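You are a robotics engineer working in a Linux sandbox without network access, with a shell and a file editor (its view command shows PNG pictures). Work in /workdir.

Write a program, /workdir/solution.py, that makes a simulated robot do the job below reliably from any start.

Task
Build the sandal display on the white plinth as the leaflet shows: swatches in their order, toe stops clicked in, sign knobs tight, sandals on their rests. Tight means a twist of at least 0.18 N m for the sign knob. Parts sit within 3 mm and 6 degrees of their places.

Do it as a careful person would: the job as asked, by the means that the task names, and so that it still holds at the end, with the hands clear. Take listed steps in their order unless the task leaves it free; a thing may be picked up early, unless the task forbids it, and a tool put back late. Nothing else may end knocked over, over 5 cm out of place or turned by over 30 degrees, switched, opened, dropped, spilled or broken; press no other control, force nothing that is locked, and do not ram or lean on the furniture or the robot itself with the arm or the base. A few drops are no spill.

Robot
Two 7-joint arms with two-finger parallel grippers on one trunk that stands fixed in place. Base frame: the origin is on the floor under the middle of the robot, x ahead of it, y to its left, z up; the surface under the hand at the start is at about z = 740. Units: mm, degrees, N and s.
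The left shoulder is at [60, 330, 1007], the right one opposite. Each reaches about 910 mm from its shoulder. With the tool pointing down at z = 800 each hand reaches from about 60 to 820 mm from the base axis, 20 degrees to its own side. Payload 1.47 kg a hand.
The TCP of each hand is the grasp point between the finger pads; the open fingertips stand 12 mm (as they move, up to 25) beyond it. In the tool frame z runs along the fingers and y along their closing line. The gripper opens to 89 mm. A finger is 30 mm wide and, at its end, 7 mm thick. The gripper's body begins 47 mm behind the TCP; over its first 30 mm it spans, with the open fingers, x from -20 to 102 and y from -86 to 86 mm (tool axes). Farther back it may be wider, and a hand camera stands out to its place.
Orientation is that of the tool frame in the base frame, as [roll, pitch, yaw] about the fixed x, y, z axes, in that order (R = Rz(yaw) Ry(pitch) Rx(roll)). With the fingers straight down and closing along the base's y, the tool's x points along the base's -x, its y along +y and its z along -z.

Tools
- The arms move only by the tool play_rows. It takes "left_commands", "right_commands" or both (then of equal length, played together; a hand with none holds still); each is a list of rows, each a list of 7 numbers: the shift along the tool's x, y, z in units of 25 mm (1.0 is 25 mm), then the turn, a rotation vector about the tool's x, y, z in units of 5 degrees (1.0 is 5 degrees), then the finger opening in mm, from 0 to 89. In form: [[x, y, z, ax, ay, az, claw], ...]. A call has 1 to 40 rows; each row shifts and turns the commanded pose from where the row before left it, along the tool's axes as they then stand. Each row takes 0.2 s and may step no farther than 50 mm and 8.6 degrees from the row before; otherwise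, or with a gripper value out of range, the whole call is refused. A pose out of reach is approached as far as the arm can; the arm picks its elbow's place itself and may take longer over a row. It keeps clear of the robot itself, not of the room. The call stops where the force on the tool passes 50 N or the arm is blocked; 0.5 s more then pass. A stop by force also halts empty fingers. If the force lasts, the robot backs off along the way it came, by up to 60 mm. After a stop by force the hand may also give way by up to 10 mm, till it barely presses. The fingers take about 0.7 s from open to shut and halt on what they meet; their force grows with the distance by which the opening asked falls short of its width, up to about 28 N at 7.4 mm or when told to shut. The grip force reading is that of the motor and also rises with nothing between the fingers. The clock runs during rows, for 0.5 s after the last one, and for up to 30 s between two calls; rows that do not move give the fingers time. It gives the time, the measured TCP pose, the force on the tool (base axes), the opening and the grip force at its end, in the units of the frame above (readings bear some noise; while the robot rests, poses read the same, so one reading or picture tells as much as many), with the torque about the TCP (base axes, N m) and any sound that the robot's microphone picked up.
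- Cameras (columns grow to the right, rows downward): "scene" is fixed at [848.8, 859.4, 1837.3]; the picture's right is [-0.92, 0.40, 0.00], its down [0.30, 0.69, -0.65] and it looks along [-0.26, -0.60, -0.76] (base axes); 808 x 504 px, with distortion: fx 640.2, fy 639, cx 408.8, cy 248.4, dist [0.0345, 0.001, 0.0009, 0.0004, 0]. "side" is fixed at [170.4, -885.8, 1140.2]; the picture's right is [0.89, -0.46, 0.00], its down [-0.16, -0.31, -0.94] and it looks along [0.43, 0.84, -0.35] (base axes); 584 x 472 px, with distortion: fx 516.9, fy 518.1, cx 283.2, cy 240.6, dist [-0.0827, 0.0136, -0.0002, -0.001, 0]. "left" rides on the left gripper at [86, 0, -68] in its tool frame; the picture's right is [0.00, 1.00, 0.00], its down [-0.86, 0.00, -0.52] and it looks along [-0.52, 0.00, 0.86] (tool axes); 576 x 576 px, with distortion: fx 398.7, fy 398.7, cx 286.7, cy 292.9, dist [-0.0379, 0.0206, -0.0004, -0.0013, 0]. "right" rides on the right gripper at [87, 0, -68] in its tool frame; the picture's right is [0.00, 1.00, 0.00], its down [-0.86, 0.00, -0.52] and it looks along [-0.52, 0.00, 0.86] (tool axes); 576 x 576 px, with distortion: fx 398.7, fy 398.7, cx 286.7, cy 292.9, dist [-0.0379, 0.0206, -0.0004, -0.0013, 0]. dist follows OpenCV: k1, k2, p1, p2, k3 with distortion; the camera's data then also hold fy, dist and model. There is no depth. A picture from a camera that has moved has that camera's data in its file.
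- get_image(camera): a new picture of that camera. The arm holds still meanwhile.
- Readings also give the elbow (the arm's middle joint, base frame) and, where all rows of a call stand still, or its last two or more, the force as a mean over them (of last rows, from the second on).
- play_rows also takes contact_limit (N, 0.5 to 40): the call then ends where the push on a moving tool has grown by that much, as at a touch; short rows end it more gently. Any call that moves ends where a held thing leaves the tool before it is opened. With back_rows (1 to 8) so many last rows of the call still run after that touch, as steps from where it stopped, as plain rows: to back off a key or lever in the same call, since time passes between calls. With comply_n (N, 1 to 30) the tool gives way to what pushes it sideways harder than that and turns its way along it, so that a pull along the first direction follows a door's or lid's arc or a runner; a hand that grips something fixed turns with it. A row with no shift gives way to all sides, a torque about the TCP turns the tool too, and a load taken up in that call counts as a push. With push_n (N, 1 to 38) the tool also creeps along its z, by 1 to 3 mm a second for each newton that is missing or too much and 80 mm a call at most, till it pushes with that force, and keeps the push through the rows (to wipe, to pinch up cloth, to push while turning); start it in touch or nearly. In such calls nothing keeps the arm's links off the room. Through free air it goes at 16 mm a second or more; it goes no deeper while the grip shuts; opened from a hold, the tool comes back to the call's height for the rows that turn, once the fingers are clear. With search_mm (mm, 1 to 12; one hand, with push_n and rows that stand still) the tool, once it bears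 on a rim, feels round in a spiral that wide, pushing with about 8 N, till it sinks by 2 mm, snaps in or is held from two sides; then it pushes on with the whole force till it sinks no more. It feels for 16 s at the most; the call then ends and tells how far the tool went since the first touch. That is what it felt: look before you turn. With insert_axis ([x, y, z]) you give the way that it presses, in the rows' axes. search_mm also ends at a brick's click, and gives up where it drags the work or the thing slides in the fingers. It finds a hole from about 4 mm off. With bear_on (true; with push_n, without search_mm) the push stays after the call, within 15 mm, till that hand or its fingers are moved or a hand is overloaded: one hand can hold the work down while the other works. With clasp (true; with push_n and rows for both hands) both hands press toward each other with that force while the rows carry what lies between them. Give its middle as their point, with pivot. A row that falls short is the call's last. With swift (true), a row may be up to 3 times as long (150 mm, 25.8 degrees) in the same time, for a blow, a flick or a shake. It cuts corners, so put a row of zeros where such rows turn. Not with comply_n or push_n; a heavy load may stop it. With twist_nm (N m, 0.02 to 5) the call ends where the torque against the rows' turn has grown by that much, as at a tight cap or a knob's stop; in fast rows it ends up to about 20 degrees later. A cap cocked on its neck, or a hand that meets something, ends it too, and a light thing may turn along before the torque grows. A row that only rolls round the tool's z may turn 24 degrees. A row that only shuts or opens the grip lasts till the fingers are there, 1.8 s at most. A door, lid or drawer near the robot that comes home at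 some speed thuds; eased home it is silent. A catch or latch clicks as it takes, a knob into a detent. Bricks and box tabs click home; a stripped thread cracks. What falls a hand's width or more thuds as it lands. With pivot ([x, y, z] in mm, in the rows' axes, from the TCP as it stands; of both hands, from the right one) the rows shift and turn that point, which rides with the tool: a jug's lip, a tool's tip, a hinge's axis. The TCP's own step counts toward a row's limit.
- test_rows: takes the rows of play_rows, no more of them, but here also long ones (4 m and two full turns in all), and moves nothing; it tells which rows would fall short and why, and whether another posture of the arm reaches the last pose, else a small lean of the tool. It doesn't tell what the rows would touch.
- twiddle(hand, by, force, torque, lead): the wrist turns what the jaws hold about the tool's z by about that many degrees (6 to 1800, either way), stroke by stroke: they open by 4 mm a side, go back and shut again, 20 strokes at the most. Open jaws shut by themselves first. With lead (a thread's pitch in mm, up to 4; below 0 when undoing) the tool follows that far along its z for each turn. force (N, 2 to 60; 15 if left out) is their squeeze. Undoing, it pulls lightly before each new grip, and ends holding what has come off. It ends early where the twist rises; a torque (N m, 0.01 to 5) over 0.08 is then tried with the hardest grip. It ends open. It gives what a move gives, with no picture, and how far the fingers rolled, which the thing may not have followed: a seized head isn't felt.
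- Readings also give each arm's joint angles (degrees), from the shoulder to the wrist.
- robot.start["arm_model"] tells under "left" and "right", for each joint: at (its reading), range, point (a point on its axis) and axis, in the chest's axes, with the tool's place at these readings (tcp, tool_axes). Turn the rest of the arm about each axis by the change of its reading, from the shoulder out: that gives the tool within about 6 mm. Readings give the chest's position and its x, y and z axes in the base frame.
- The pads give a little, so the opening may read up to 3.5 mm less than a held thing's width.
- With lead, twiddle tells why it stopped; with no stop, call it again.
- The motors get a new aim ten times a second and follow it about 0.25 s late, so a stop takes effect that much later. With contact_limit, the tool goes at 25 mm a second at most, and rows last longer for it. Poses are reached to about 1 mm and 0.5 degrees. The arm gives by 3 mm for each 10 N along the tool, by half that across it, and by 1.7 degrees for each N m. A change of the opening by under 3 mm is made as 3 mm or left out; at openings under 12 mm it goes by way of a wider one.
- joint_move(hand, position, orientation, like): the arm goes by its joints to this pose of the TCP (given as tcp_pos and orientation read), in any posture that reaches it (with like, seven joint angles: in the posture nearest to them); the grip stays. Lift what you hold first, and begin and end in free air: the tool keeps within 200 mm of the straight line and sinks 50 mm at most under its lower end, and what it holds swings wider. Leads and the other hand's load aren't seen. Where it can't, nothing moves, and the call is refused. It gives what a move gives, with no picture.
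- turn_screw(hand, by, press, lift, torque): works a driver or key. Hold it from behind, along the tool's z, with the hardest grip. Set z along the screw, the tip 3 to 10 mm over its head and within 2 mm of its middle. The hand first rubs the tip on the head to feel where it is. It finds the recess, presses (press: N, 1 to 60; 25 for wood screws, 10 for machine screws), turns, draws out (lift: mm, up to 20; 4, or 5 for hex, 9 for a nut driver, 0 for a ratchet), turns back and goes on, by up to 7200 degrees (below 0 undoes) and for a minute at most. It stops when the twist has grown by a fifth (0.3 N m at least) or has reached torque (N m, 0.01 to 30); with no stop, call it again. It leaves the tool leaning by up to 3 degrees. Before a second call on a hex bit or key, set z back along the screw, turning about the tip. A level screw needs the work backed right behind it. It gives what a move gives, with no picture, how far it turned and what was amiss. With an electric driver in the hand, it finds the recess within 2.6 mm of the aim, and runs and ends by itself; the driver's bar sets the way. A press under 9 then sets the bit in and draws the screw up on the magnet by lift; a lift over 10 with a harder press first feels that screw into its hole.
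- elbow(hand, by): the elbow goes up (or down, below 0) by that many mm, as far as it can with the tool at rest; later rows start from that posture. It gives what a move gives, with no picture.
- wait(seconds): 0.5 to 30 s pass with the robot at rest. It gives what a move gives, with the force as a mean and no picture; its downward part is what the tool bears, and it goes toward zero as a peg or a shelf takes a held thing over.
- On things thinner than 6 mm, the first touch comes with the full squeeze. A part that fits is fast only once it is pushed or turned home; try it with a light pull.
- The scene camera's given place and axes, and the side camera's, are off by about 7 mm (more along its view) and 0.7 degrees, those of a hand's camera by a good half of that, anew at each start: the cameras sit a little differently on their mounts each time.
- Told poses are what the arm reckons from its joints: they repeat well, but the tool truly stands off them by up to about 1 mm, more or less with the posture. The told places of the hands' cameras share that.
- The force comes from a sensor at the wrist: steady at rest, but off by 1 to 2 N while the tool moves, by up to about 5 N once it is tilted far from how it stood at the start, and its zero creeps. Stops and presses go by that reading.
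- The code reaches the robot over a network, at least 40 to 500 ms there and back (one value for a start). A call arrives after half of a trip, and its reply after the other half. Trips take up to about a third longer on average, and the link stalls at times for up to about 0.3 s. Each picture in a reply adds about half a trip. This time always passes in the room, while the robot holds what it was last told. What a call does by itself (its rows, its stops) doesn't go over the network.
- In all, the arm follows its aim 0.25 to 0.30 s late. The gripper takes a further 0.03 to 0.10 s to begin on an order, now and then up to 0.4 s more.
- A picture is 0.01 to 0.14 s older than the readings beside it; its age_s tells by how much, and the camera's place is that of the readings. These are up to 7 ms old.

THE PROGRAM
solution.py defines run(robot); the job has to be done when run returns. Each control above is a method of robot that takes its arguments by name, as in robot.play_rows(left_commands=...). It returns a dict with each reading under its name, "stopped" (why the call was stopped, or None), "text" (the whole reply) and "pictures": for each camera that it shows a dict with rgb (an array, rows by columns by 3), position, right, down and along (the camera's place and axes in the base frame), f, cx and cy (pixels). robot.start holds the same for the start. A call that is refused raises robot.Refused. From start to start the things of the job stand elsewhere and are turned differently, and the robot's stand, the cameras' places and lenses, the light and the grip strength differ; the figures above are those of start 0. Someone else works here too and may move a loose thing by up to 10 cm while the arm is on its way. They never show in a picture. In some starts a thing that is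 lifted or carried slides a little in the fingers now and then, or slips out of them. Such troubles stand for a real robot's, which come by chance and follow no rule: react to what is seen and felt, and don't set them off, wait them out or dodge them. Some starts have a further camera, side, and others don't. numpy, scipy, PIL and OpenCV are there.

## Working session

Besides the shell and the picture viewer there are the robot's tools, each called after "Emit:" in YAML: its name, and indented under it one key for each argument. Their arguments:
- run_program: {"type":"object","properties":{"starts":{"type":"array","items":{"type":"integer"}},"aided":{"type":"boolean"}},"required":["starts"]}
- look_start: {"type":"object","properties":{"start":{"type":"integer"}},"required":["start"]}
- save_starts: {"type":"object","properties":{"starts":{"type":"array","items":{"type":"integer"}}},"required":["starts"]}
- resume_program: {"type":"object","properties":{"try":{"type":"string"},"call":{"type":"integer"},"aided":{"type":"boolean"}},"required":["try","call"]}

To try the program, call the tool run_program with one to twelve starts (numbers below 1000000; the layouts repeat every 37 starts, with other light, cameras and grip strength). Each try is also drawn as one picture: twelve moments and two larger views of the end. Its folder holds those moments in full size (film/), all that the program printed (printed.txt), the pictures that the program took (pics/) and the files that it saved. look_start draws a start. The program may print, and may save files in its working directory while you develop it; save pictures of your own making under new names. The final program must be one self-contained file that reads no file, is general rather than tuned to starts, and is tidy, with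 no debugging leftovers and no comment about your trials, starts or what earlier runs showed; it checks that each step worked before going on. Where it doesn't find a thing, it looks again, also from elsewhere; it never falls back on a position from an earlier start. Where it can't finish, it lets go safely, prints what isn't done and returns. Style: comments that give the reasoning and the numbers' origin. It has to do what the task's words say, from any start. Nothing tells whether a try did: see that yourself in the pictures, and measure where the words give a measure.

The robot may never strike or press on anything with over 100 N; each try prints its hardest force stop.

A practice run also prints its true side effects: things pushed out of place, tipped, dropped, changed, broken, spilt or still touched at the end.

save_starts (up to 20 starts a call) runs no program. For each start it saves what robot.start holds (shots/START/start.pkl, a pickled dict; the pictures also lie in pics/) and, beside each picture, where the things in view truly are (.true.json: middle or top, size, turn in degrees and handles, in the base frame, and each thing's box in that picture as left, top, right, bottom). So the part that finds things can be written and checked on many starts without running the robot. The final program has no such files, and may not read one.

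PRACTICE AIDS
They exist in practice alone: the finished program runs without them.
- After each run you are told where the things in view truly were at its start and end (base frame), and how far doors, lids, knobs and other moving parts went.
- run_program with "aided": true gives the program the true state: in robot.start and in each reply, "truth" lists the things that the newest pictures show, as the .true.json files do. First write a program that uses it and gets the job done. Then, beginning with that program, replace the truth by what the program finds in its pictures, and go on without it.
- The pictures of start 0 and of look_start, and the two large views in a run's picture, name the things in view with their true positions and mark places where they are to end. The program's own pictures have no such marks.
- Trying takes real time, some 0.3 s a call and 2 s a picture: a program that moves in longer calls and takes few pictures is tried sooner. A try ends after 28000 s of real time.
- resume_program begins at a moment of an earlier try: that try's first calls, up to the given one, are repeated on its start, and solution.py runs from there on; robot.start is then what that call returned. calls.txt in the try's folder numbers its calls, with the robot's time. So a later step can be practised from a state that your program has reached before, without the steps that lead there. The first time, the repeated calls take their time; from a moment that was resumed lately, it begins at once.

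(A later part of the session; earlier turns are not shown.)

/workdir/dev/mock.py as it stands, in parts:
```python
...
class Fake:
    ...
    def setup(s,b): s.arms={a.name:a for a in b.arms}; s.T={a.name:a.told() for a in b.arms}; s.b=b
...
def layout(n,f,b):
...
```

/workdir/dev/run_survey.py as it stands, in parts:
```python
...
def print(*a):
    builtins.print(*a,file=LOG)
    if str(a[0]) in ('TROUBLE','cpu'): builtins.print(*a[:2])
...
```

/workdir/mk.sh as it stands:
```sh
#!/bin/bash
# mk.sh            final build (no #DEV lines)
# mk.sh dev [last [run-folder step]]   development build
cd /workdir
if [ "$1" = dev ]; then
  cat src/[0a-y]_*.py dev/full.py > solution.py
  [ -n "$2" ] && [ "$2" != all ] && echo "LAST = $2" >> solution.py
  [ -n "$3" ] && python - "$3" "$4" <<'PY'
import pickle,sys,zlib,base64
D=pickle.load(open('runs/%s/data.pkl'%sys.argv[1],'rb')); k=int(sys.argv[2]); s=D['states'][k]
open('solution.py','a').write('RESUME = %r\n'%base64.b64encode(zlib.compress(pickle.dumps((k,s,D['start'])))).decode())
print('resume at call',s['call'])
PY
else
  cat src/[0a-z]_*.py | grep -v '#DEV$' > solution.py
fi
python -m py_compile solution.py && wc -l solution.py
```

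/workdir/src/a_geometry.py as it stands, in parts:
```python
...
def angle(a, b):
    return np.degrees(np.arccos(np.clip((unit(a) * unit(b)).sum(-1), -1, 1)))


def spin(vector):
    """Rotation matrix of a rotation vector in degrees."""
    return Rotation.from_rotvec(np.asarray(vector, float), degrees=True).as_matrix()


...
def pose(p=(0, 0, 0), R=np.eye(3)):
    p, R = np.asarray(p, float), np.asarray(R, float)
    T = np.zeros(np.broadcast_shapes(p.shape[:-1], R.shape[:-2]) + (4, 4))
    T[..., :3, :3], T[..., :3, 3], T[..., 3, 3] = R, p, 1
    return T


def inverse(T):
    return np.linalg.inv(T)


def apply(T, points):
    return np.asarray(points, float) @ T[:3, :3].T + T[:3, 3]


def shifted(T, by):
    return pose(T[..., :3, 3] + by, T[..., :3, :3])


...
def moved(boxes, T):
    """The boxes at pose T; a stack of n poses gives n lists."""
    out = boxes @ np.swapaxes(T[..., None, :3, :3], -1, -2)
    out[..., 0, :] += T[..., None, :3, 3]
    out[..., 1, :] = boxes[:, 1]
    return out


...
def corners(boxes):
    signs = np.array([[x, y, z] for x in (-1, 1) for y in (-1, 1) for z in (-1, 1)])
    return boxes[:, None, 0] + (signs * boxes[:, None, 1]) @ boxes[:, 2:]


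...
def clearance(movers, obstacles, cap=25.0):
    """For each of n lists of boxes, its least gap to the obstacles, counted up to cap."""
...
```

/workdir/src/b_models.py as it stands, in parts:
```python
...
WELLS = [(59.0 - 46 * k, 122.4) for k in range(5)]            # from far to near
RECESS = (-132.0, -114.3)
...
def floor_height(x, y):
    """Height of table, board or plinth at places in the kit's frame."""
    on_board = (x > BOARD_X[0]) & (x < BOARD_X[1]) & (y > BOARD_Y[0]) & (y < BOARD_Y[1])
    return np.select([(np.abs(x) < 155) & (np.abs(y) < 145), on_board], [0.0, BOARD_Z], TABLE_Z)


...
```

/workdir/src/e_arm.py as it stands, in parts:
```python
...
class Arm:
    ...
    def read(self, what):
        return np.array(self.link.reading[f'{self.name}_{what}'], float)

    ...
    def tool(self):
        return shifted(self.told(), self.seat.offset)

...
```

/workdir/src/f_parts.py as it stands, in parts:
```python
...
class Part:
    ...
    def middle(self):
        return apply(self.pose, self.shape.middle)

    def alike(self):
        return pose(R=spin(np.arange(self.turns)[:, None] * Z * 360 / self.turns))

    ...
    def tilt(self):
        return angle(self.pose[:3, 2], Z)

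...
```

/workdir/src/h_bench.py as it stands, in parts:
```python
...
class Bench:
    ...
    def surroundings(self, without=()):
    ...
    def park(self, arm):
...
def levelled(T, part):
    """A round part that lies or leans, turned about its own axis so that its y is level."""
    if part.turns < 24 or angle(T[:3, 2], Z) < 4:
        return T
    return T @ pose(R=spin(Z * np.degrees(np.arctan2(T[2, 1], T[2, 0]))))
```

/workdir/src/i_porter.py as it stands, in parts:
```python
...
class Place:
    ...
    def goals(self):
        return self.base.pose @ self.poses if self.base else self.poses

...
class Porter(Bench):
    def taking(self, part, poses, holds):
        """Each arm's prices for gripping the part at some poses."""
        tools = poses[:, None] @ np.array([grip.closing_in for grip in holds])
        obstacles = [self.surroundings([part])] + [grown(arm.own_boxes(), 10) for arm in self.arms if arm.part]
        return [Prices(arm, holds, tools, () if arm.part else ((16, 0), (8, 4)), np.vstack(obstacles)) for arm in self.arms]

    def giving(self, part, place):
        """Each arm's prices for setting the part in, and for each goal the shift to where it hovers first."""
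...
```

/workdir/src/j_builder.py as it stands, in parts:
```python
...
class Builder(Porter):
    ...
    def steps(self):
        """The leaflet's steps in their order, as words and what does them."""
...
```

```bash
cd /workdir && cat > dev/fallen.py <<'E'
"mock: a part lies somewhere at random when its step comes"
NOMAIN=1
exec(open('/workdir/dev/mock.py').read())
seed=int(sys.argv[1]); kinds=sys.argv[2].split(','); count=int(sys.argv[3])
def prepare(n,upto):
    f=Fake(n); b=Builder(f); f.setup(b); layout(n,f,b)
    b.knobs[1].pose=b.kit@pose((-120,330,-16)); b.knobs[-1].pose=b.kit@pose((-120,-330,-16))
    keepb=b.bring
    def bring(part,place): part.pose=place.goals()[0]@place.settles; part.sure=True
    b.bring=bring; b.click=lambda *a:setattr(b.link,'snaps',b.link.snaps+1); b.square=lambda *a:None; b.tighten=lambda p:None
    for words,work in b.steps()[1:upto]: work()
    b.bring=keepb; del b.click,b.square,b.tighten
    for a in b.arms: b.park(a)
    return f,b
STEP=dict(post=(8,9),rest=(10,11),stop=(12,13),pole=(14,15),sign=(16,16),knob=(17,18),holder=(6,6),swatch=(3,5))
for k in range(count):
  for kind in kinds:
    dice=np.random.default_rng([seed,k,len(kind),ord(kind[1])]); n=int(dice.integers(37)); s=int(dice.integers(2)); side=(1,-1)[s]; step=STEP[kind][s]
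    f,b=prepare(n,step)
    part=dict(post=b.posts[side],rest=b.rests[side],stop=b.stops[side],pole=b.poles[side],sign=b.sign,knob=b.knobs[side],holder=b.holder,swatch=b.swatches[b.order[step-1]] if kind=='swatch' else 0)[kind]
    src=apply(inverse(b.kit),part.middle()); part.pose=None
    dst=dict(post=(0,50*side),rest=(0,50*side),stop=(-127,50*side),pole=(138,118*side),sign=(138,0),knob=(138,118*side),holder=RECESS,swatch=WELLS[2])[kind]
    for _ in range(3000):
        lies=part.lies if kind!='sign' else part.lies[1:]
        if kind=='rest': lies=[part.lies[i] for i in (0,2,3,4)]
        if kind in('knob','swatch'): lies=[l for l in lies if abs(l[2,2])>.99 or abs(l[2,2])<.01]
        lie=lies[dice.integers(len(lies))]; t=dice.random(); xy=src[:2]*(1-t)+np.array(dst)*t+dice.normal(0,40,2)
        T=pose((*xy,0),spin(Z*dice.uniform(0,360))@lie@spin(Z*(dice.uniform(0,360) if part.turns==24 else 0)))@pose(-part.shape.middle)
        v=apply(T,corners(part.shape.boxes).reshape(-1,3)); fl=floor_height(v[:,0],v[:,1])
        if np.ptp(fl)>0 or v[:,0].min()<-197: continue
        T=b.kit@shifted(T,Z*(fl[0]-v[:,2].min()+0.05))
        if clearance(moved(part.shape.boxes,T)[None],b.surroundings())[0]>0: break
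    part.pose=levelled(T,part); part.sure=True
    picks=[]; pk=b.pick; t0=time.time(); where=apply(inverse(b.kit),part.middle()).round()
    def pick(e): picks.append(e.arm.name[0].upper()+('air' if e.place.in_air else 'stop' if isinstance(e.place,Stopover) else '')); pk(e)
    b.pick=pick; info=(k,kind,side,'layout',n,b.kit[:2,3],where,'tilt',round(part.tilt()),'dir',round(np.degrees(np.arctan2(*part.pose[1::-1,2]))))
    try: b.steps()[step][1](); res='ok'
    except Trouble as e: res='FAILED %s'%e
    except Exception: res='CRASH '+traceback.format_exc()[-600:]
    print(*info,picks,res,'cpu %.0f'%(time.time()-t0),flush=True)
E
export OMP_NUM_THREADS=1; (timeout 550 python dev/fallen.py 1 post,pole,stop 12 > /tmp/f1.txt 2>&1 & timeout 550 python dev/fallen.py 1 rest,sign,knob,holder 10 > /tmp/f2.txt 2>&1; wait); cat /tmp/f1.txt /tmp/f2.txt | grep -v "stroke" | cut -c1-220 | uniq -c
```

```text
      1 0 post 1 layout 29 [545. -55.] [33. 11.  8.] tilt 90 dir -128 ['R'] ok cpu 0
      1 0 pole 1 layout 29 [545. -55.] [ 22. 173. -10.] tilt 90 dir -175 ['L'] ok cpu 0
      6     TROUBLE no grip brings the left toe stop to its place
      1 0 stop 1 layout 23 [ 595. -105.] [-59. 110.   7.] tilt 90 dir 71 [] FAILED no grip brings the left toe stop to its place cpu 35
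      6     TROUBLE no grip brings the short post to its place
      1 1 post 1 layout 20 [545. -55.] [-30. 288.  -8.] tilt 90 dir -171 [] FAILED no grip brings the short post to its place cpu 12
      1 /workdir/src/e_arm.py:239: UserWarning: Gimbal lock detected. Setting third angle to zero since it is not possible to uniquely determine all angles.
      1   reply = self.link.call('play_rows', **{f'{self.name}_commands': rows[at:at + 40]}, **options)
      1 1 pole 1 layout 20 [545. -55.] [ 58. 303. -10.] tilt 90 dir -39 ['L'] ok cpu 0
      6     TROUBLE no grip brings the left toe stop to its place
      1 1 stop 1 layout 23 [ 595. -105.] [-109.  293.   -9.] tilt 90 dir -78 [] FAILED no grip brings the left toe stop to its place cpu 35
      1 2 post 1 layout 11 [595. -55.] [-52.  52.   8.] tilt 90 dir 86 ['R'] ok cpu 0
      6     TROUBLE no grip brings the left sign pole to its place
      1 2 pole 1 layout 11 [595. -55.] [111. 283. -10.] tilt 90 dir -85 [] FAILED no grip brings the left sign pole to its place cpu 6
      6     TROUBLE no grip brings the right toe stop to its place
      1 2 stop -1 layout 9 [545.  95.] [ -91. -311.   -9.] tilt 90 dir -37 [] FAILED no grip brings the right toe stop to its place cpu 31
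      1 3 post -1 layout 32 [595.  45.] [ 88. -82.   8.] tilt 90 dir -136 ['R'] ok cpu 0
      1 3 pole -1 layout 32 [595.  45.] [  99. -240.  -10.] tilt 90 dir -124 ['R'] ok cpu 0
      6     TROUBLE no grip brings the right toe stop to its place
      1 3 stop -1 layout 33 [595. -55.] [ -14. -356.   -9.] tilt 90 dir 68 [] FAILED no grip brings the right toe stop to its place cpu 25
      1 4 post -1 layout 11 [595. -55.] [-27. -80.   8.] tilt 90 dir -59 ['R'] ok cpu 0
      1 4 pole -1 layout 11 [595. -55.] [  71. -336.  -10.] tilt 90 dir -39 ['R'] ok cpu 0
      6     TROUBLE no grip brings the right toe stop to its place
      1 4 stop -1 layout 26 [595.  45.] [-160. -207.   -9.] tilt 90 dir 88 [] FAILED no grip brings the right toe stop to its place cpu 35
      6     TROUBLE no grip brings the short post to its place
      1 5 post 1 layout 13 [595.  95.] [ 60. 316.  -8.] tilt 90 dir -20 [] FAILED no grip brings the short post to its place cpu 9
      6     TROUBLE no grip brings the left sign pole to its place
      1 5 pole 1 layout 13 [595.  95.] [125. 270. -10.] tilt 90 dir -88 [] FAILED no grip brings the left sign pole to its place cpu 5
      1 5 stop -1 layout 5 [445.  45.] [  55. -319.   -9.] tilt 90 dir 20 ['R'] ok cpu 1
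      6     TROUBLE no grip brings the short post to its place
      1 6 post 1 layout 25 [545.  95.] [ 64. 335.  -8.] tilt 90 dir -49 [] FAILED no grip brings the short post to its place cpu 10
      1 6 pole 1 layout 25 [545.  95.] [ 45. 304. -10.] tilt 90 dir 21 ['L'] ok cpu 0
      6     TROUBLE no grip brings the right toe stop to its place
      1 6 stop -1 layout 24 [545.  -5.] [-82.  -8.   7.] tilt 90 dir -167 [] FAILED no grip brings the right toe stop to its place cpu 33
      6     TROUBLE no grip brings the short post to its place
      1 7 post 1 layout 27 [495.  45.] [ 56. 503. -17.] tilt 90 dir -13 [] FAILED no grip brings the short post to its place cpu 13
      1 7 pole 1 layout 27 [495.  45.] [114. 505. -19.] tilt 90 dir -13 ['L'] ok cpu 0
      6     TROUBLE no grip brings the left toe stop to its place
      1 7 stop 1 layout 1 [545. -55.] [-112.   71.    7.] tilt 90 dir -91 [] FAILED no grip brings the left toe stop to its place cpu 32
      6     TROUBLE no grip brings the short post to its place
      1 8 post 1 layout 12 [445.  -5.] [-21.  77.   8.] tilt 90 dir -116 [] FAILED no grip brings the short post to its place cpu 13
      1 8 pole 1 layout 12 [445.  -5.] [ 92. 269. -10.] tilt 90 dir 111 ['L'] ok cpu 0
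      6     TROUBLE no grip brings the right toe stop to its place
      1 8 stop -1 layout 1 [545. -55.] [ -25. -295.   -9.] tilt 90 dir -118 [] FAILED no grip brings the right toe stop to its place cpu 26
      6     TROUBLE no grip brings the long post to its place
      1 9 post -1 layout 11 [595. -55.] [  67. -304.   -8.] tilt 90 dir -15 [] FAILED no grip brings the long post to its place cpu 10
      1 9 pole -1 layout 11 [595. -55.] [ 154. -316.  -10.] tilt 90 dir -88 ['R'] ok cpu 0
      6     TROUBLE no grip brings the right toe stop to its place
      1 9 stop -1 layout 15 [545. -55.] [ -81. -280.   -9.] tilt 90 dir 23 [] FAILED no grip brings the right toe stop to its place cpu 25
      1 10 post 1 layout 26 [595.  45.] [46. 37.  8.] tilt 90 dir 85 ['L'] ok cpu 0
      6     TROUBLE no grip brings the left sign pole to its place
      1 10 pole 1 layout 26 [595.  45.] [202. 259. -19.] tilt 90 dir 87 [] FAILED no grip brings the left sign pole to its place cpu 5
      6     TROUBLE no grip brings the left toe stop to its place
      1 10 stop 1 layout 36 [ 545. -105.] [ 12. 382.  -9.] tilt 90 dir -172 [] FAILED no grip brings the left toe stop to its place cpu 32
      1 11 post -1 layout 20 [545. -55.] [ 132. -196.   -8.] tilt 90 dir 138 ['R'] ok cpu 0
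      1 11 pole -1 layout 20 [545. -55.] [ 130. -311.  -10.] tilt 90 dir -73 ['R'] ok cpu 0
      1 11 stop 1 layout 9 [545.  95.] [-95. 416.  -9.] tilt 90 dir -74 ['L'] ok cpu 2
      1 0 rest -1 layout 28 [545. -55.] [ 78. -21.  26.] tilt 1 dir -86 ['R'] ok cpu 1
      1 0 sign 1 layout 18 [545.  -5.] [281. 417. -18.] tilt 90 dir 38 ['Lair'] ok cpu 2
      1 0 knob 1 layout 31 [ 545. -105.] [-96. 363.  -2.] tilt 90 dir 10 ['Lstop', 'L'] ok cpu 4
      1 0 holder 1 layout 4 [495.  95.] [-132. -407.   -3.] tilt 0 dir 0 ['L'] ok cpu 0
      1 1 rest -1 layout 36 [ 545. -105.] [ 31. -86.  26.] tilt 1 dir 7 ['R'] ok cpu 0
      6     TROUBLE no grip brings the sign to its place
      1 1 sign 1 layout 11 [595. -55.] [-427.  220. -765.] tilt 90 dir 129 [] FAILED no grip brings the sign to its place cpu 2
      6     TROUBLE no grip brings the right sign knob to its place
      1 1 knob -1 layout 14 [545.  95.] [  99. -106.   10.] tilt 180 dir 17 [] FAILED no grip brings the right sign knob to its place cpu 36
      1 1 holder 1 layout 14 [545.  95.] [-129. -178.   -4.] tilt 90 dir -118 ['Lstop', 'L'] ok cpu 8
      1 2 rest 1 layout 15 [545. -55.] [-8. 13. 27.] tilt 90 dir -78 ['R'] ok cpu 0
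      6     TROUBLE no grip brings the sign to its place
      1 2 sign -1 layout 9 [545.  95.] [-414.  -55. -765.] tilt 90 dir 14 [] FAILED no grip brings the sign to its place cpu 2
      1 2 knob -1 layout 23 [ 595. -105.] [-144. -329.   -6.] tilt 0 dir 0 ['R'] ok cpu 1
      1 2 holder 1 layout 36 [ 545. -105.] [-136. -384.    9.] tilt 90 dir 46 ['Rstop', 'R'] ok cpu 8
      1 3 rest -1 layout 23 [ 595. -105.] [  24. -299.   11.] tilt 90 dir -94 ['Rair'] ok cpu 1
      6     TROUBLE no grip brings the sign to its place
      1 3 sign 1 layout 36 [ 545. -105.] [-442.  304. -765.] tilt 90 dir -68 [] FAILED no grip brings the sign to its place cpu 2
      6     TROUBLE no grip brings the right sign knob to its place
      1 3 knob -1 layout 33 [595. -55.] [-136. -296.   -6.] tilt 180 dir -51 [] FAILED no grip brings the right sign knob to its place cpu 26
      1 3 holder 1 layout 30 [595.  45.] [-116. -277.    9.] tilt 90 dir 21 ['Rstop', 'R'] ok cpu 9
      1     TROUBLE the left arm finds no way aside
      1 4 rest 1 layout 20 [545. -55.] [ 4. 87. 27.] tilt 90 dir 73 ['Lair'] CRASH ], self.rest_place(side))
      1     ~~~~~~~~~~^^^^^^^^^^^^^^^^^^^^^^^^^^^^^^^^^^^^^^^^^
      1   File "/workdir/src/i_porter.py", line 466, in bring
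      1     self.locate(part)
      1     ~~~~~~~~~~~^^^^^^
      1   File "<string>", line 45, in _loc
      1   File "/workdir/src/h_bench.py", line 289, in close_look
      1     points = apply(part.pose, part.shape.middle + np.vstack([np.eye(3), -np.eye(3)]) * part.shape.size * 0.3)
      1   File "/workdir/src/a_geometry.py", line 51, in apply
      1     return np.asarray(points, float) @ T[:3, :3].T + T[:3, 3]
      1                                        ~^^^^^^^^
      1 TypeError: 'NoneType' object is not subscriptable
      1  cpu 3
      6     TROUBLE no grip brings the sign to its place
      1 4 sign 1 layout 33 [595. -55.] [-478.  223. -765.] tilt 90 dir -22 [] FAILED no grip brings the sign to its place cpu 2
      1 4 knob 1 layout 10 [595.  45.] [-72. 364.  -2.] tilt 90 dir -36 ['Lstop', 'L'] ok cpu 3
      1 4 holder -1 layout 33 [595. -55.] [-122. -468.    0.] tilt 90 dir -15 ['Rstop', 'R'] ok cpu 8
      1 5 rest -1 layout 2 [445.  45.] [ -33. -267.   11.] tilt 90 dir 78 ['R'] ok cpu 0
      6     TROUBLE no grip brings the sign to its place
      1 5 sign 1 layout 15 [545. -55.] [-381.   97. -765.] tilt 90 dir 101 [] FAILED no grip brings the sign to its place cpu 2
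      6     TROUBLE no grip brings the right sign knob to its place
      1 5 knob -1 layout 17 [595. -55.] [  20. -100.   10.] tilt 180 dir 134 [] FAILED no grip brings the right sign knob to its place cpu 27
      1 5 holder 1 layout 5 [445.  45.] [-120. -165.   -3.] tilt 0 dir 0 ['L'] ok cpu 1
      1 6 rest -1 layout 14 [545.  95.] [   9. -103.   27.] tilt 90 dir 99 ['Rair'] ok cpu 2
      6     TROUBLE no grip brings the sign to its place
      1 6 sign -1 layout 2 [445.  45.] [-359.  250. -765.] tilt 90 dir -65 [] FAILED no grip brings the sign to its place cpu 3
      6     TROUBLE no grip brings the right sign knob to its place
      1 6 knob -1 layout 30 [595.  45.] [ -90. -279.   -6.] tilt 180 dir 144 [] FAILED no grip brings the right sign knob to its place cpu 29
      1 6 holder -1 layout 7 [495.  45.] [-104. -408.   -4.] tilt 90 dir -10 ['Rstop', 'Rstop', 'R'] ok cpu 26
      1 7 rest 1 layout 3 [495.  -5.] [16. 22. 27.] tilt 90 dir 115 ['Rair'] ok cpu 2
      6     TROUBLE no grip brings the sign to its place
      1 7 sign 1 layout 28 [545. -55.] [-426.  349. -765.] tilt 90 dir -43 [] FAILED no grip brings the sign to its place cpu 2
      6     TROUBLE no grip brings the right sign knob to its place
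      1 7 knob -1 layout 16 [595.  45.] [ -54. -294.   -6.] tilt 180 dir 27 [] FAILED no grip brings the right sign knob to its place cpu 22
      6     TROUBLE no grip brings the ticket holder to its place
      1 7 holder 1 layout 24 [545.  -5.] [-136. -169.    9.] tilt 90 dir -87 [] FAILED no grip brings the ticket holder to its place cpu 94
      1 8 rest 1 layout 23 [ 595. -105.] [-11.   4.  27.] tilt 90 dir 119 ['Rair'] ok cpu 1
      1 8 sign -1 layout 29 [545. -55.] [251. 399. -18.] tilt 90 dir -151 ['Lair'] ok cpu 1
      1 8 knob 1 layout 20 [545. -55.] [-23. 292.  -6.] tilt 0 dir 0 ['L'] ok cpu 1
      1 8 holder 1 layout 29 [545. -55.] [-135.  -91.   25.] tilt 90 dir -150 ['Lstop', 'Lstop', 'L'] ok cpu 30
      1 9 rest -1 layout 2 [445.  45.] [  14. -162.   11.] tilt 90 dir 85 ['R'] ok cpu 0
      6     TROUBLE no grip brings the sign to its place
      1 9 sign -1 layout 18 [545.  -5.] [279. 407. -18.] tilt 90 dir -170 [] FAILED no grip brings the sign to its place cpu 3
      1 9 knob -1 layout 7 [495.  45.] [  43. -171.   -6.] tilt 0 dir 0 ['R'] ok cpu 2
      1 9 holder -1 layout 21 [495.  45.] [-134. -393.   -4.] tilt 90 dir 172 ['Lstop', 'Lstop', 'L'] ok cpu 28
```

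```bash
cd /workdir && ls runs | tr '\n' ' '; echo; grep -H -i "left the tool\|slipped\|did not come along\|SLID\|DROPPED\|held thing" runs/*/log.txt | cut -c1-230
```

```text
003_start0 004_start0 005_start0 006_start0 007_start0 008_start0 009_start0 010_start0 011_start0 012_start0 013_start0 014_start0 015_start0 016_start0 017_start0 018_start0 019_start0 020_start0 021_start0 021_start13 023_start18 023_start20 023_start27 023_start28 023_start32 023_start36 023_start4 023_start54 023_start68 023_start7 024_start118 024_start126 024_start131 024_start140 025_start148 025_start149 025_start150 025_start151 025_start153 025_start156 025_start157 025_start158 025_start160 025_start161 025_start164 025_start167 026_start148 026_start151 026_start156 026_start164 026_start167 027_start191 027_start196 027_start199 027_start200 027_start202 027_start206 027_start215 027_start216 027_start220 028_start202 029_start196 
runs/025_start149/log.txt: 249  356 in hand green swatch SLID 0.38 1.2 0.81 180 [-0.2  0.5  3. ] -1.2 {err [-1.3 -0.5  3.7] tilt 0/1 yaw 135/-162} {err [-0.8 -0.4  0.6] tilt 1/1 yaw 135/-162}
runs/025_start149/log.txt: 432  636 in hand left shoe rest SLID 0.32 0.4 0.56 1081 [-0.  -0.3  4.9] 0.5 {err [0.1 0.3 6.8] tilt 1/6 yaw -0/-179} {err [-0.   0.5  1.9] tilt 0/6 yaw -0/-179}
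runs/025_start149/log.txt: 664  967 in hand sign SLID 0.4 0.6 0.65 346 [-0.3 -0.1  0.5] -0.1 {err [ 0.5 -1.   1.5] tilt 0/1 yaw 0/-90} {err [ 0.4 -1.6  1.3] tilt 0/1 yaw 0/-90}
runs/025_start149/log.txt:1205 1819 in hand left sandal SLID 0.11 0.6 0.4 865 [ 1.9 -0.2  5.8] -6.6 {err [-0.4 -0.4 -0.2] tilt 15/16 yaw -0/179} {err [ 2.5 -0.3 -5.4] tilt 9/16 yaw 0/179}
runs/025_start150/log.txt: 379  582 in hand ticket SLID 0.48 0.2 0.65 88 [-1.7  0.3 -0.1] -0.0 {err [-0.2 -0.   0.8] tilt 2/2 yaw -0/-90} {err [-0.5  1.6  0.4] tilt 2/2 yaw -0/-90}
runs/025_start150/log.txt: 474  733     > play_rows stopped in row 6 (right hand): the held thing left the tool; the commanded pose is now the measured one []
runs/025_start150/log.txt: 474  733 TROUBLE the right arm did not get there: stopped in row 6 (right hand): the held thing left the tool; the commanded pose is now the measured one
runs/025_start153/log.txt: 417  623 in hand left shoe rest SLID 0.36 0.4 0.57 1082 [-0.2 -0.   2.6] -1.2 {err [0.7 1.1 3.3] tilt 0/9 yaw -0/-178} {err [0.6 1.1 0.7] tilt 1/9 yaw 0/-178}
runs/025_start153/log.txt: 424  654 in hand left shoe rest SLID 0.42 0.4 0.63 1080 [0.7 0.3 2.8] 0.7 {err [-0.2  0.3  3.5] tilt 0/3 yaw -1/180} {err [ 0.6 -0.   0.7] tilt 1/3 yaw -1/180}
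runs/025_start157/log.txt: 392  573 in hand left shoe rest SLID 0.18 0.2 0.6 1172 [0.1 0.4 4.7] 0.7 {err [0.4 1.4 5.9] tilt 1/5 yaw 1/-179} {err [0.5 1.1 1.2] tilt 0/5 yaw 0/-179}
runs/025_start157/log.txt: 629  911 in hand left sign pole SLID 0.26 0.3 0.53 291 [-1.2  0.4  0.3] -1.2 {err [-0.4  1.1 -1.3] tilt 1/3 yaw 0/90} {err [-1.3  0.6 -2.1] tilt 2/3 yaw 0/90}
runs/025_start158/log.txt: 124  205 in hand red swatch SLID 0.06 0.0 0.78 203 [0.2 0.5 3.4] 0.8 {err [-0.2 -0.7  2.7] tilt 0/1 yaw 60/-129} {err [ 0.7 -0.2 -0.6] tilt 1/1 yaw 60/-129}
runs/025_start158/log.txt: 441  671 in hand right shoe rest SLID 0.09 0.3 0.54 979 [ 0.8  0.5 -1.8] -1.2 {err [1.8 1.4 1.8] tilt 0/0 yaw -0/-180} {err [2.6 0.9 3.5] tilt 1/0 yaw -1/-180}
runs/025_start158/log.txt: 490  795 in hand right shoe rest SLID 0.21 0.4 0.56 1018 [0.2 0.5 3.2] 2.9 {err [1.7 0.9 6.9] tilt 0/4 yaw -0/-180} {err [1.9 0.5 3.8] tilt 3/4 yaw -1/-180}
runs/025_start158/log.txt: 609  984 in hand right toe stop SLID 0.37 0.6 0.54 104 [-0.1  0.1 -1.5] -3.0  
runs/025_start158/log.txt: 696 1075 in hand right toe stop SLID 0.35 0.2 0.51 91 [-0.8  0.1 -0.5] -3.0  
runs/025_start158/log.txt: 764 1181 TROUBLE the right sign pole did not come along
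runs/025_start161/log.txt:1203 2138 in hand left sandal SLID 0.13 0.1 0.39 837 [0.8 0.1 4.5] -7.5 {err [-0.2 -0.1 -0.8] tilt 15/16 yaw -0/179} {err [ 1.3 -0.1 -5.1] tilt 8/16 yaw -0/179}
runs/025_start161/log.txt:1231 2182 in hand right sandal SLID 0.08 0.1 0.4 901 [1.5 0.1 3.8] -7.6 {err [ 1.6  0.1 -0.6] tilt 15/15 yaw 0/-179} {err [ 3.5  0.  -4.1] tilt 8/15 yaw -0/-179}
runs/026_start148/log.txt:  99  176 DROPPED long post [ -15.7 -368.4  107.8]
runs/026_start148/log.txt:  99  176 TROUBLE the right arm did not get there: the held thing left the tool
runs/026_start148/log.txt: 130  218 DROPPED short post [ 16.4 365.   93.3]
runs/026_start148/log.txt: 130  218 TROUBLE the left arm did not get there: the held thing left the tool
runs/026_start148/log.txt: 158  260 DROPPED right sign pole [  74.6 -410.9  173.7]
runs/026_start148/log.txt: 158  260 TROUBLE the right sign pole did not come along
runs/026_start148/log.txt: 191  305 DROPPED left sign pole [120.2 201.5 164. ]
runs/026_start148/log.txt: 191  305 TROUBLE the left arm did not get there: the held thing left the tool
runs/026_start148/log.txt: 223  348 DROPPED ticket [-139.6  264.4   55.5]
runs/026_start148/log.txt: 223  348 TROUBLE the left arm did not get there: the held thing left the tool
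runs/026_start148/log.txt: 248  383 DROPPED right shoe rest [ -30.9 -324.9  116.9]
runs/026_start148/log.txt: 248  383 TROUBLE the right shoe rest did not come along
runs/026_start148/log.txt: 288  434 DROPPED left sandal [ -0.7  50.  133.5]
runs/026_start148/log.txt: 291  439 TROUBLE the left sandal has slipped out
runs/026_start148/log.txt: 336  501 DROPPED sign [144.4 144.9 157. ]
runs/026_start148/log.txt: 336  501 TROUBLE the left arm did not get there: the held thing left the tool
runs/026_start151/log.txt:  96  162 DROPPED short post [ 16.8 364.9  92.1]
runs/026_start151/log.txt:  96  162 TROUBLE the left arm did not get there: the held thing left the tool
runs/026_start151/log.txt: 128  200 DROPPED long post [  14.6 -319.9  108.5]
runs/026_start151/log.txt: 128  200 TROUBLE the right arm did not get there: the held thing left the tool
runs/026_start151/log.txt: 158  236 DROPPED left sign pole [111.8 243.4 164. ]
runs/026_start151/log.txt: 158  236 TROUBLE the left arm did not get there: the held thing left the tool
runs/026_start151/log.txt: 189  278 DROPPED right sign pole [ 138.7 -118.2  144.5]
runs/026_start151/log.txt: 189  278 TROUBLE the right arm did not get there: the held thing left the tool
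runs/026_start151/log.txt: 220  317 DROPPED right toe stop [-126.5  -50.1   86.2]
runs/026_start151/log.txt: 223  321 TROUBLE the right toe stop has slipped out
runs/026_start151/log.txt: 246  350 DROPPED ticket [-138.9  168.6   55.3]
runs/026_start151/log.txt: 246  350 TROUBLE the left arm did not get there: the held thing left the tool
runs/026_start151/log.txt: 285  400 DROPPED sign [138.4  -0.2 246.5]
runs/026_start151/log.txt: 285  400 TROUBLE the left arm did not get there: the held thing left the tool
runs/026_start156/log.txt:  92  166 DROPPED long post [ -30.6 -226.9  132.3]
runs/026_start156/log.txt:  92  166 TROUBLE the right arm did not get there: the held thing left the tool
runs/026_start156/log.txt: 124  206 DROPPED short post [  6.4 139.6  91.9]
runs/026_start156/log.txt: 124  206 TROUBLE the left arm did not get there: the held thing left the tool
runs/026_start156/log.txt: 153  244 DROPPED right toe stop [ -69.7 -274.9   96.7]
runs/026_start156/log.txt: 153  244 TROUBLE the right arm did not get there: the held thing left the tool
runs/026_start156/log.txt: 175  275 DROPPED right sign pole [ 138.5 -116.7  144.7]
runs/026_start156/log.txt: 175  275 TROUBLE the right arm did not get there: the held thing left the tool
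runs/026_start156/log.txt: 203  316 DROPPED left sign pole [137.8 118.7 142.8]
runs/026_start156/log.txt: 203  316 TROUBLE the left arm did not get there: the held thing left the tool
runs/026_start156/log.txt: 235  360 DROPPED left toe stop [-126.3   49.1   96.4]
runs/026_start156/log.txt: 235  360 TROUBLE the left arm did not get there: the held thing left the tool
runs/026_start156/log.txt: 258  391 DROPPED ticket [-140.2  311.9   54.8]
runs/026_start156/log.txt: 258  391 TROUBLE the left arm did not get there: the held thing left the tool
runs/026_start156/log.txt: 326  521 DROPPED sign [145.3 130.  245.5]
runs/026_start156/log.txt: 326  521 TROUBLE the left arm did not get there: the held thing left the tool
runs/026_start164/log.txt:  91  162 DROPPED short post [ 20.7 441.6  93. ]
runs/026_start164/log.txt:  91  162 TROUBLE the left arm did not get there: the held thing left the tool
runs/026_start164/log.txt: 119  198 DROPPED long post [ -65.9 -335.2  107.3]
runs/026_start164/log.txt: 119  198 TROUBLE the right arm did not get there: the held thing left the tool
runs/026_start164/log.txt: 148  233 DROPPED left toe stop [-81.7 229.6  64.2]
runs/026_start164/log.txt: 148  233 TROUBLE the left arm did not get there: the held thing left the tool
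runs/026_start164/log.txt: 171  262 DROPPED left sign pole [137.1 118.4 163.6]
runs/026_start164/log.txt: 171  262 TROUBLE the left arm did not get there: the held thing left the tool
runs/026_start164/log.txt: 200  307 DROPPED right sign pole [  96.  -311.5  162.9]
runs/026_start164/log.txt: 200  307 TROUBLE the right arm did not get there: the held thing left the tool
runs/026_start164/log.txt: 229  346 DROPPED right toe stop [-127.1  -50.2   94.6]
runs/026_start164/log.txt: 229  346 TROUBLE the right arm did not get there: the held thing left the tool
runs/026_start164/log.txt: 253  378 DROPPED ticket [-131.2 -114.4   53.8]
runs/026_start164/log.txt: 253  378 TROUBLE the left arm did not get there: the held thing left the tool
runs/026_start164/log.txt: 273  405 DROPPED left shoe rest [-30.3 324.7 106.2]
runs/026_start164/log.txt: 273  405 TROUBLE the left arm did not get there: the held thing left the tool
runs/026_start164/log.txt: 308  446 DROPPED right sandal [ -0.  -81.3 121.2]
runs/026_start164/log.txt: 308  446 TROUBLE the right arm did not get there: the held thing left the tool
runs/026_start164/log.txt: 351  505 DROPPED sign [ 16.5 297.6 265.7]
runs/026_start164/log.txt: 351  505 TROUBLE the left arm did not get there: the held thing left the tool
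runs/026_start167/log.txt:  92  172 DROPPED long post [ -91.9 -194.7   88.3]
runs/026_start167/log.txt:  92  172 TROUBLE the right arm did not get there: the held thing left the tool
runs/026_start167/log.txt: 119  209 DROPPED short post [-134.1  291.4   93.6]
runs/026_start167/log.txt: 119  209 TROUBLE the left arm did not get there: the held thing left the tool
runs/026_start167/log.txt: 144  243 DROPPED right toe stop [-114.2  -95.    88.7]
runs/026_start167/log.txt: 144  243 TROUBLE the right arm did not get there: the held thing left the tool
runs/026_start167/log.txt: 166  273 DROPPED right sign pole [ 138.2 -117.5  143.9]
runs/026_start167/log.txt: 166  273 TROUBLE the right arm did not get there: the held thing left the tool
runs/026_start167/log.txt: 188  349 in hand right sign pole SLID 0.46 3.0 0.67 271 [-2.9 -0.4  1.8] 1.4 {err [ 4.7 -1.2 13.3] tilt 0/3 yaw -1/89} {err [ 3.1 -0.8 10.3] tilt 1/3 yaw -1/89}
runs/026_start167/log.txt: 228  425 DROPPED left sign pole [ 84.1 368.9 163.2]
runs/026_start167/log.txt: 228  425 TROUBLE the left arm did not get there: the held thing left the tool
runs/026_start167/log.txt: 262  472 DROPPED left toe stop [-126.9   49.6   87.1]
runs/026_start167/log.txt: 265  477 TROUBLE the left toe stop has slipped out
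runs/026_start167/log.txt: 292  517 DROPPED ticket [-137.2  121.6   54. ]
runs/026_start167/log.txt: 292  517 TROUBLE the right arm did not get there: the held thing left the tool
runs/026_start167/log.txt: 314  550 DROPPED right shoe rest [ -24.9 -142.4  137. ]
runs/026_start167/log.txt: 314  550 TROUBLE the right arm did not get there: the held thing left the tool
runs/026_start167/log.txt: 354  602 in hand left sandal SLID 0.23 5.4 0.54 659 [-3.3  0.1  5.4] -3.3 {err [2.7 1.3 2.8] tilt 0/5 yaw -0/180} {err [-0.8  1.5 -2.7] tilt 3/5 yaw -0/180}
runs/026_start167/log.txt: 358  609 DROPPED left sandal [ -0.6  49.7 134.1]
runs/026_start167/log.txt: 359  611 TROUBLE the left sandal has slipped out
runs/026_start167/log.txt: 402  669 DROPPED sign [ 65.7 317.4 190. ]
runs/026_start167/log.txt: 402  669 TROUBLE the left arm did not get there: the held thing left the tool
runs/027_start200/log.txt:1038 1622     > play_rows stopped in row 12 (right hand): the held thing left the tool; the commanded pose is now the measured one ['heard: thud']
runs/027_start200/log.txt:1038 1622 TROUBLE the right arm did not get there: stopped in row 12 (right hand): the held thing left the tool; the commanded pose is now the measured one
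runs/027_start202/log.txt: 252  475 in hand red swatch SLID 0.19 4.6 0.85 232 [ 1.6 -0.1  4.3] 0.4 {err [-0.7 -0.7  4.2] tilt 0/0 yaw -104/30} {err [-0.8 -1.2 -0.3] tilt 0/0 yaw -104/30}
runs/027_start215/log.txt:  98  174 in hand blue swatch SLID 0.12 3.2 0.66 185 [-0.1  0.3  3.3] -1.0 {err [-0.3  0.7  3.4] tilt 0/0 yaw 45/-72} {err [0.4 1.  0.2] tilt 1/0 yaw 45/-72}
runs/027_start215/log.txt: 207  346 in hand yellow swatch SLID 0.24 2.7 0.5 180 [-0.6  0.5  2.6] 0.6 {err [1.1 1.6 2.7] tilt 0/0 yaw -0/-100} {err [0.9 1.1 0.1] tilt 1/0 yaw -0/-100}
runs/027_start215/log.txt: 380  649     > play_rows stopped in row 9 (left hand): the held thing left the tool; the commanded pose is now the measured one []
runs/027_start215/log.txt: 380  649 TROUBLE the left arm did not get there: stopped in row 9 (left hand): the held thing left the tool; the commanded pose is now the measured one
runs/027_start215/log.txt: 603  952 TROUBLE the right sign pole has slipped out
runs/027_start216/log.txt: 275  470     > play_rows stopped in row 4 (right hand): the held thing left the tool; the commanded pose is now the measured one []
runs/027_start216/log.txt: 275  470 TROUBLE the right arm did not get there: stopped in row 4 (right hand): the held thing left the tool; the commanded pose is now the measured one
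runs/027_start216/log.txt: 466  787 in hand short post SLID 0.53 3.3 0.68 251 [-2.1  0.4  2.6] 2.2 {err [ 0.9 -1.   0.7] tilt 0/1 yaw -90/91} {err [ 0.5 -0.5 -2.6] tilt 2/1 yaw -90/91}
runs/027_start216/log.txt: 612 1009 in hand right toe stop SLID 0.11 -1.0 0.56 82 [-2.7 -0.1 -1. ] -10.3  
runs/027_start220/log.txt: 119  215 in hand blue swatch SLID 0.11 4.0 0.75 230 [0.7 0.6 3.9] -0.6 {err [ 0.2 -2.3  4.8] tilt 0/1 yaw -105/138} {err [-0.3 -1.8  0.8] tilt 1/1 yaw -105/138}
```

```bash
cd /workdir && python - <<'E'
s=open('dev/fallen.py').read()
s=s.replace("for k in range(count):","""if VERB:
    _plan=Porter.plan
    def plan(s,part,place,limit=np.inf):
        t=s.taking(part,part.pose@part.alike(),part.grips); g=s.giving(part,place)[0]
        ang=np.array([round(angle(x.tool[:3,2],-Z)) for x in part.grips])
        for a,b_,arm in zip(t,g,s.arms):
            A=np.isfinite(a.cost).any(0); B=np.isfinite(b_.cost).any(0)
            print('  diag',type(place).__name__,len(place.poses),arm.name,'take',sorted(set(ang[A].tolist())),'give',sorted(set(ang[B].tolist())),'both',(A&B).sum(),'onward',np.isfinite(place.onward).mean().round(2))
        return _plan(s,part,place,limit)
    Porter.plan=plan
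    Porter.recover=lambda s:1/0
for k in ([count] if VERB else range(count)):""").replace("res='CRASH '+traceback.format_exc()[-600:]","res='CRASH '+traceback.format_exc()[-(60 if VERB else 600):]")
s=s.replace("        if np.ptp(fl)>0 or v[:,0].min()<-197: continue\n","        if (np.ptp(fl)>0 and kind!='sign') or v[:,0].min()<-197 or v[:,1].max()>472: continue\n        fl=[fl.max()]\n")
s=s.replace("        if clearance(moved(part.shape.boxes,T)[None],b.surroundings())[0]>0: break","        if clearance(np.array([moved(part.shape.boxes,shifted(T,Z*u)) for u in (0,15,30,50)]),b.surroundings()).min()>0: break")
open('dev/fallen.py','w').write(s)
E
export V=1; for a in "stop 0" "stop 4" "stop 6" "knob 1" "knob 5" "post 8"; do python dev/fallen.py 1 $a | cut -c1-230 | head -12; done
```

```text
    miss left toe stop 105.7 -52.7 91.7 
  diag Place 24 left take [] give [0, 10, 20, 30, 38, 45, 55, 65] both 0 onward 1.0
  diag Place 24 right take [] give [0, 10, 20, 30, 38, 45, 55, 65] both 0 onward 1.0
  diag Stopover 144 left take [] give [90] both 0 onward 0.0
  diag Stopover 144 right take [] give [90] both 0 onward 0.0
    TROUBLE no grip brings the left toe stop to its place
0 stop 1 layout 23 [ 595. -105.] [-59. 110.   7.] tilt 90 dir 71 [] CRASH                     ~^~
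ZeroDivisionError: division by zero
 cpu 11
    miss right toe stop 187.9 -98.8 90.2 
  diag Place 24 left take [] give [0, 10, 20, 30, 38, 45, 55, 65] both 0 onward 1.0
  diag Place 24 right take [] give [0, 10, 20, 30, 38, 45, 55, 65] both 0 onward 1.0
  diag Stopover 144 left take [] give [90] both 0 onward 0.0
  diag Stopover 144 right take [] give [90] both 0 onward 0.0
    TROUBLE no grip brings the right toe stop to its place
4 stop -1 layout 26 [595.  45.] [-160. -207.   -9.] tilt 90 dir 88 [] CRASH                     ~^~
ZeroDivisionError: division by zero
 cpu 12
    miss right toe stop 103.9 -82.9 85.1 
  diag Place 24 left take [] give [0, 10, 20, 30, 38, 45, 55, 65] both 0 onward 1.0
  diag Place 24 right take [] give [0, 10, 20, 30, 38, 45, 55, 65] both 0 onward 1.0
  diag Stopover 144 left take [] give [90] both 0 onward 0.0
  diag Stopover 144 right take [] give [90] both 0 onward 0.0
    TROUBLE no grip brings the right toe stop to its place
6 stop -1 layout 24 [545.  -5.] [-82.  -8.   7.] tilt 90 dir -167 [] CRASH                     ~^~
ZeroDivisionError: division by zero
 cpu 11
    miss right sign knob 200.8 -196.5 180.0 
  diag Stopover 72 left take [] give [0, 5, 10, 15, 20, 30, 38, 45] both 0 onward 1.0
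  diag Stopover 72 right take [] give [0, 5, 10, 15, 20, 30, 38, 45] both 0 onward 1.0
  diag Place 24 left take [] give [10, 15, 20, 30, 38, 45, 55, 70, 90] both 0 onward 1.0
  diag Place 24 right take [] give [5, 10, 15, 20, 30, 38, 45, 55, 70, 90] both 0 onward 1.0
  diag Stopover 72 left take [] give [45, 55, 70, 90, 102, 125, 135] both 0 onward 1.0
  diag Stopover 72 right take [] give [45, 55, 70, 90, 102, 125, 135] both 0 onward 1.0
    TROUBLE no grip brings the right sign knob to its place
1 knob -1 layout 14 [545.  95.] [  99. -106.   10.] tilt 180 dir 17 [] CRASH                     ~^~
ZeroDivisionError: division by zero
 cpu 14
    miss right sign knob 229.9 -196.5 180.0 
  diag Stopover 72 left take [] give [0, 5, 10, 15, 20, 30, 38, 45] both 0 onward 1.0
  diag Stopover 72 right take [135, 145] give [0, 5, 10, 15, 20, 30, 38, 45] both 0 onward 1.0
  diag Place 24 left take [] give [38, 45, 55, 70] both 0 onward 1.0
  diag Place 24 right take [135, 145] give [5, 10, 15, 20, 30, 38, 45, 55, 70, 90] both 0 onward 1.0
  diag Stopover 72 left take [] give [45, 55, 70, 90, 125, 135] both 0 onward 1.0
  diag Stopover 72 right take [135, 145] give [45, 55, 70, 90, 102, 125, 135] both 0 onward 1.0
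    TROUBLE no grip brings the right sign knob to its place
5 knob -1 layout 17 [595. -55.] [  20. -100.   10.] tilt 180 dir 134 [] CRASH                     ~^~
ZeroDivisionError: division by zero
 cpu 11
    miss short post 44.2 -28.5 92.9 
  diag Place 4 left take [] give [0, 10, 20, 30, 38, 45, 55, 65, 78] both 0 onward 1.0
  diag Place 4 right take [] give [0, 10, 20, 30, 38, 45, 55, 65] both 0 onward 1.0
  diag Stopover 144 left take [] give [45, 55, 65, 90] both 0 onward 0.0
  diag Stopover 144 right take [] give [45, 55, 65, 90] both 0 onward 0.0
    TROUBLE no grip brings the short post to its place
8 post 1 layout 12 [445.  -5.] [-21.  77.   8.] tilt 90 dir -116 [] CRASH                     ~^~
ZeroDivisionError: division by zero
 cpu 5
```

```bash
cd /workdir && ./mk.sh dev all
```

```text
2868 solution.py
```

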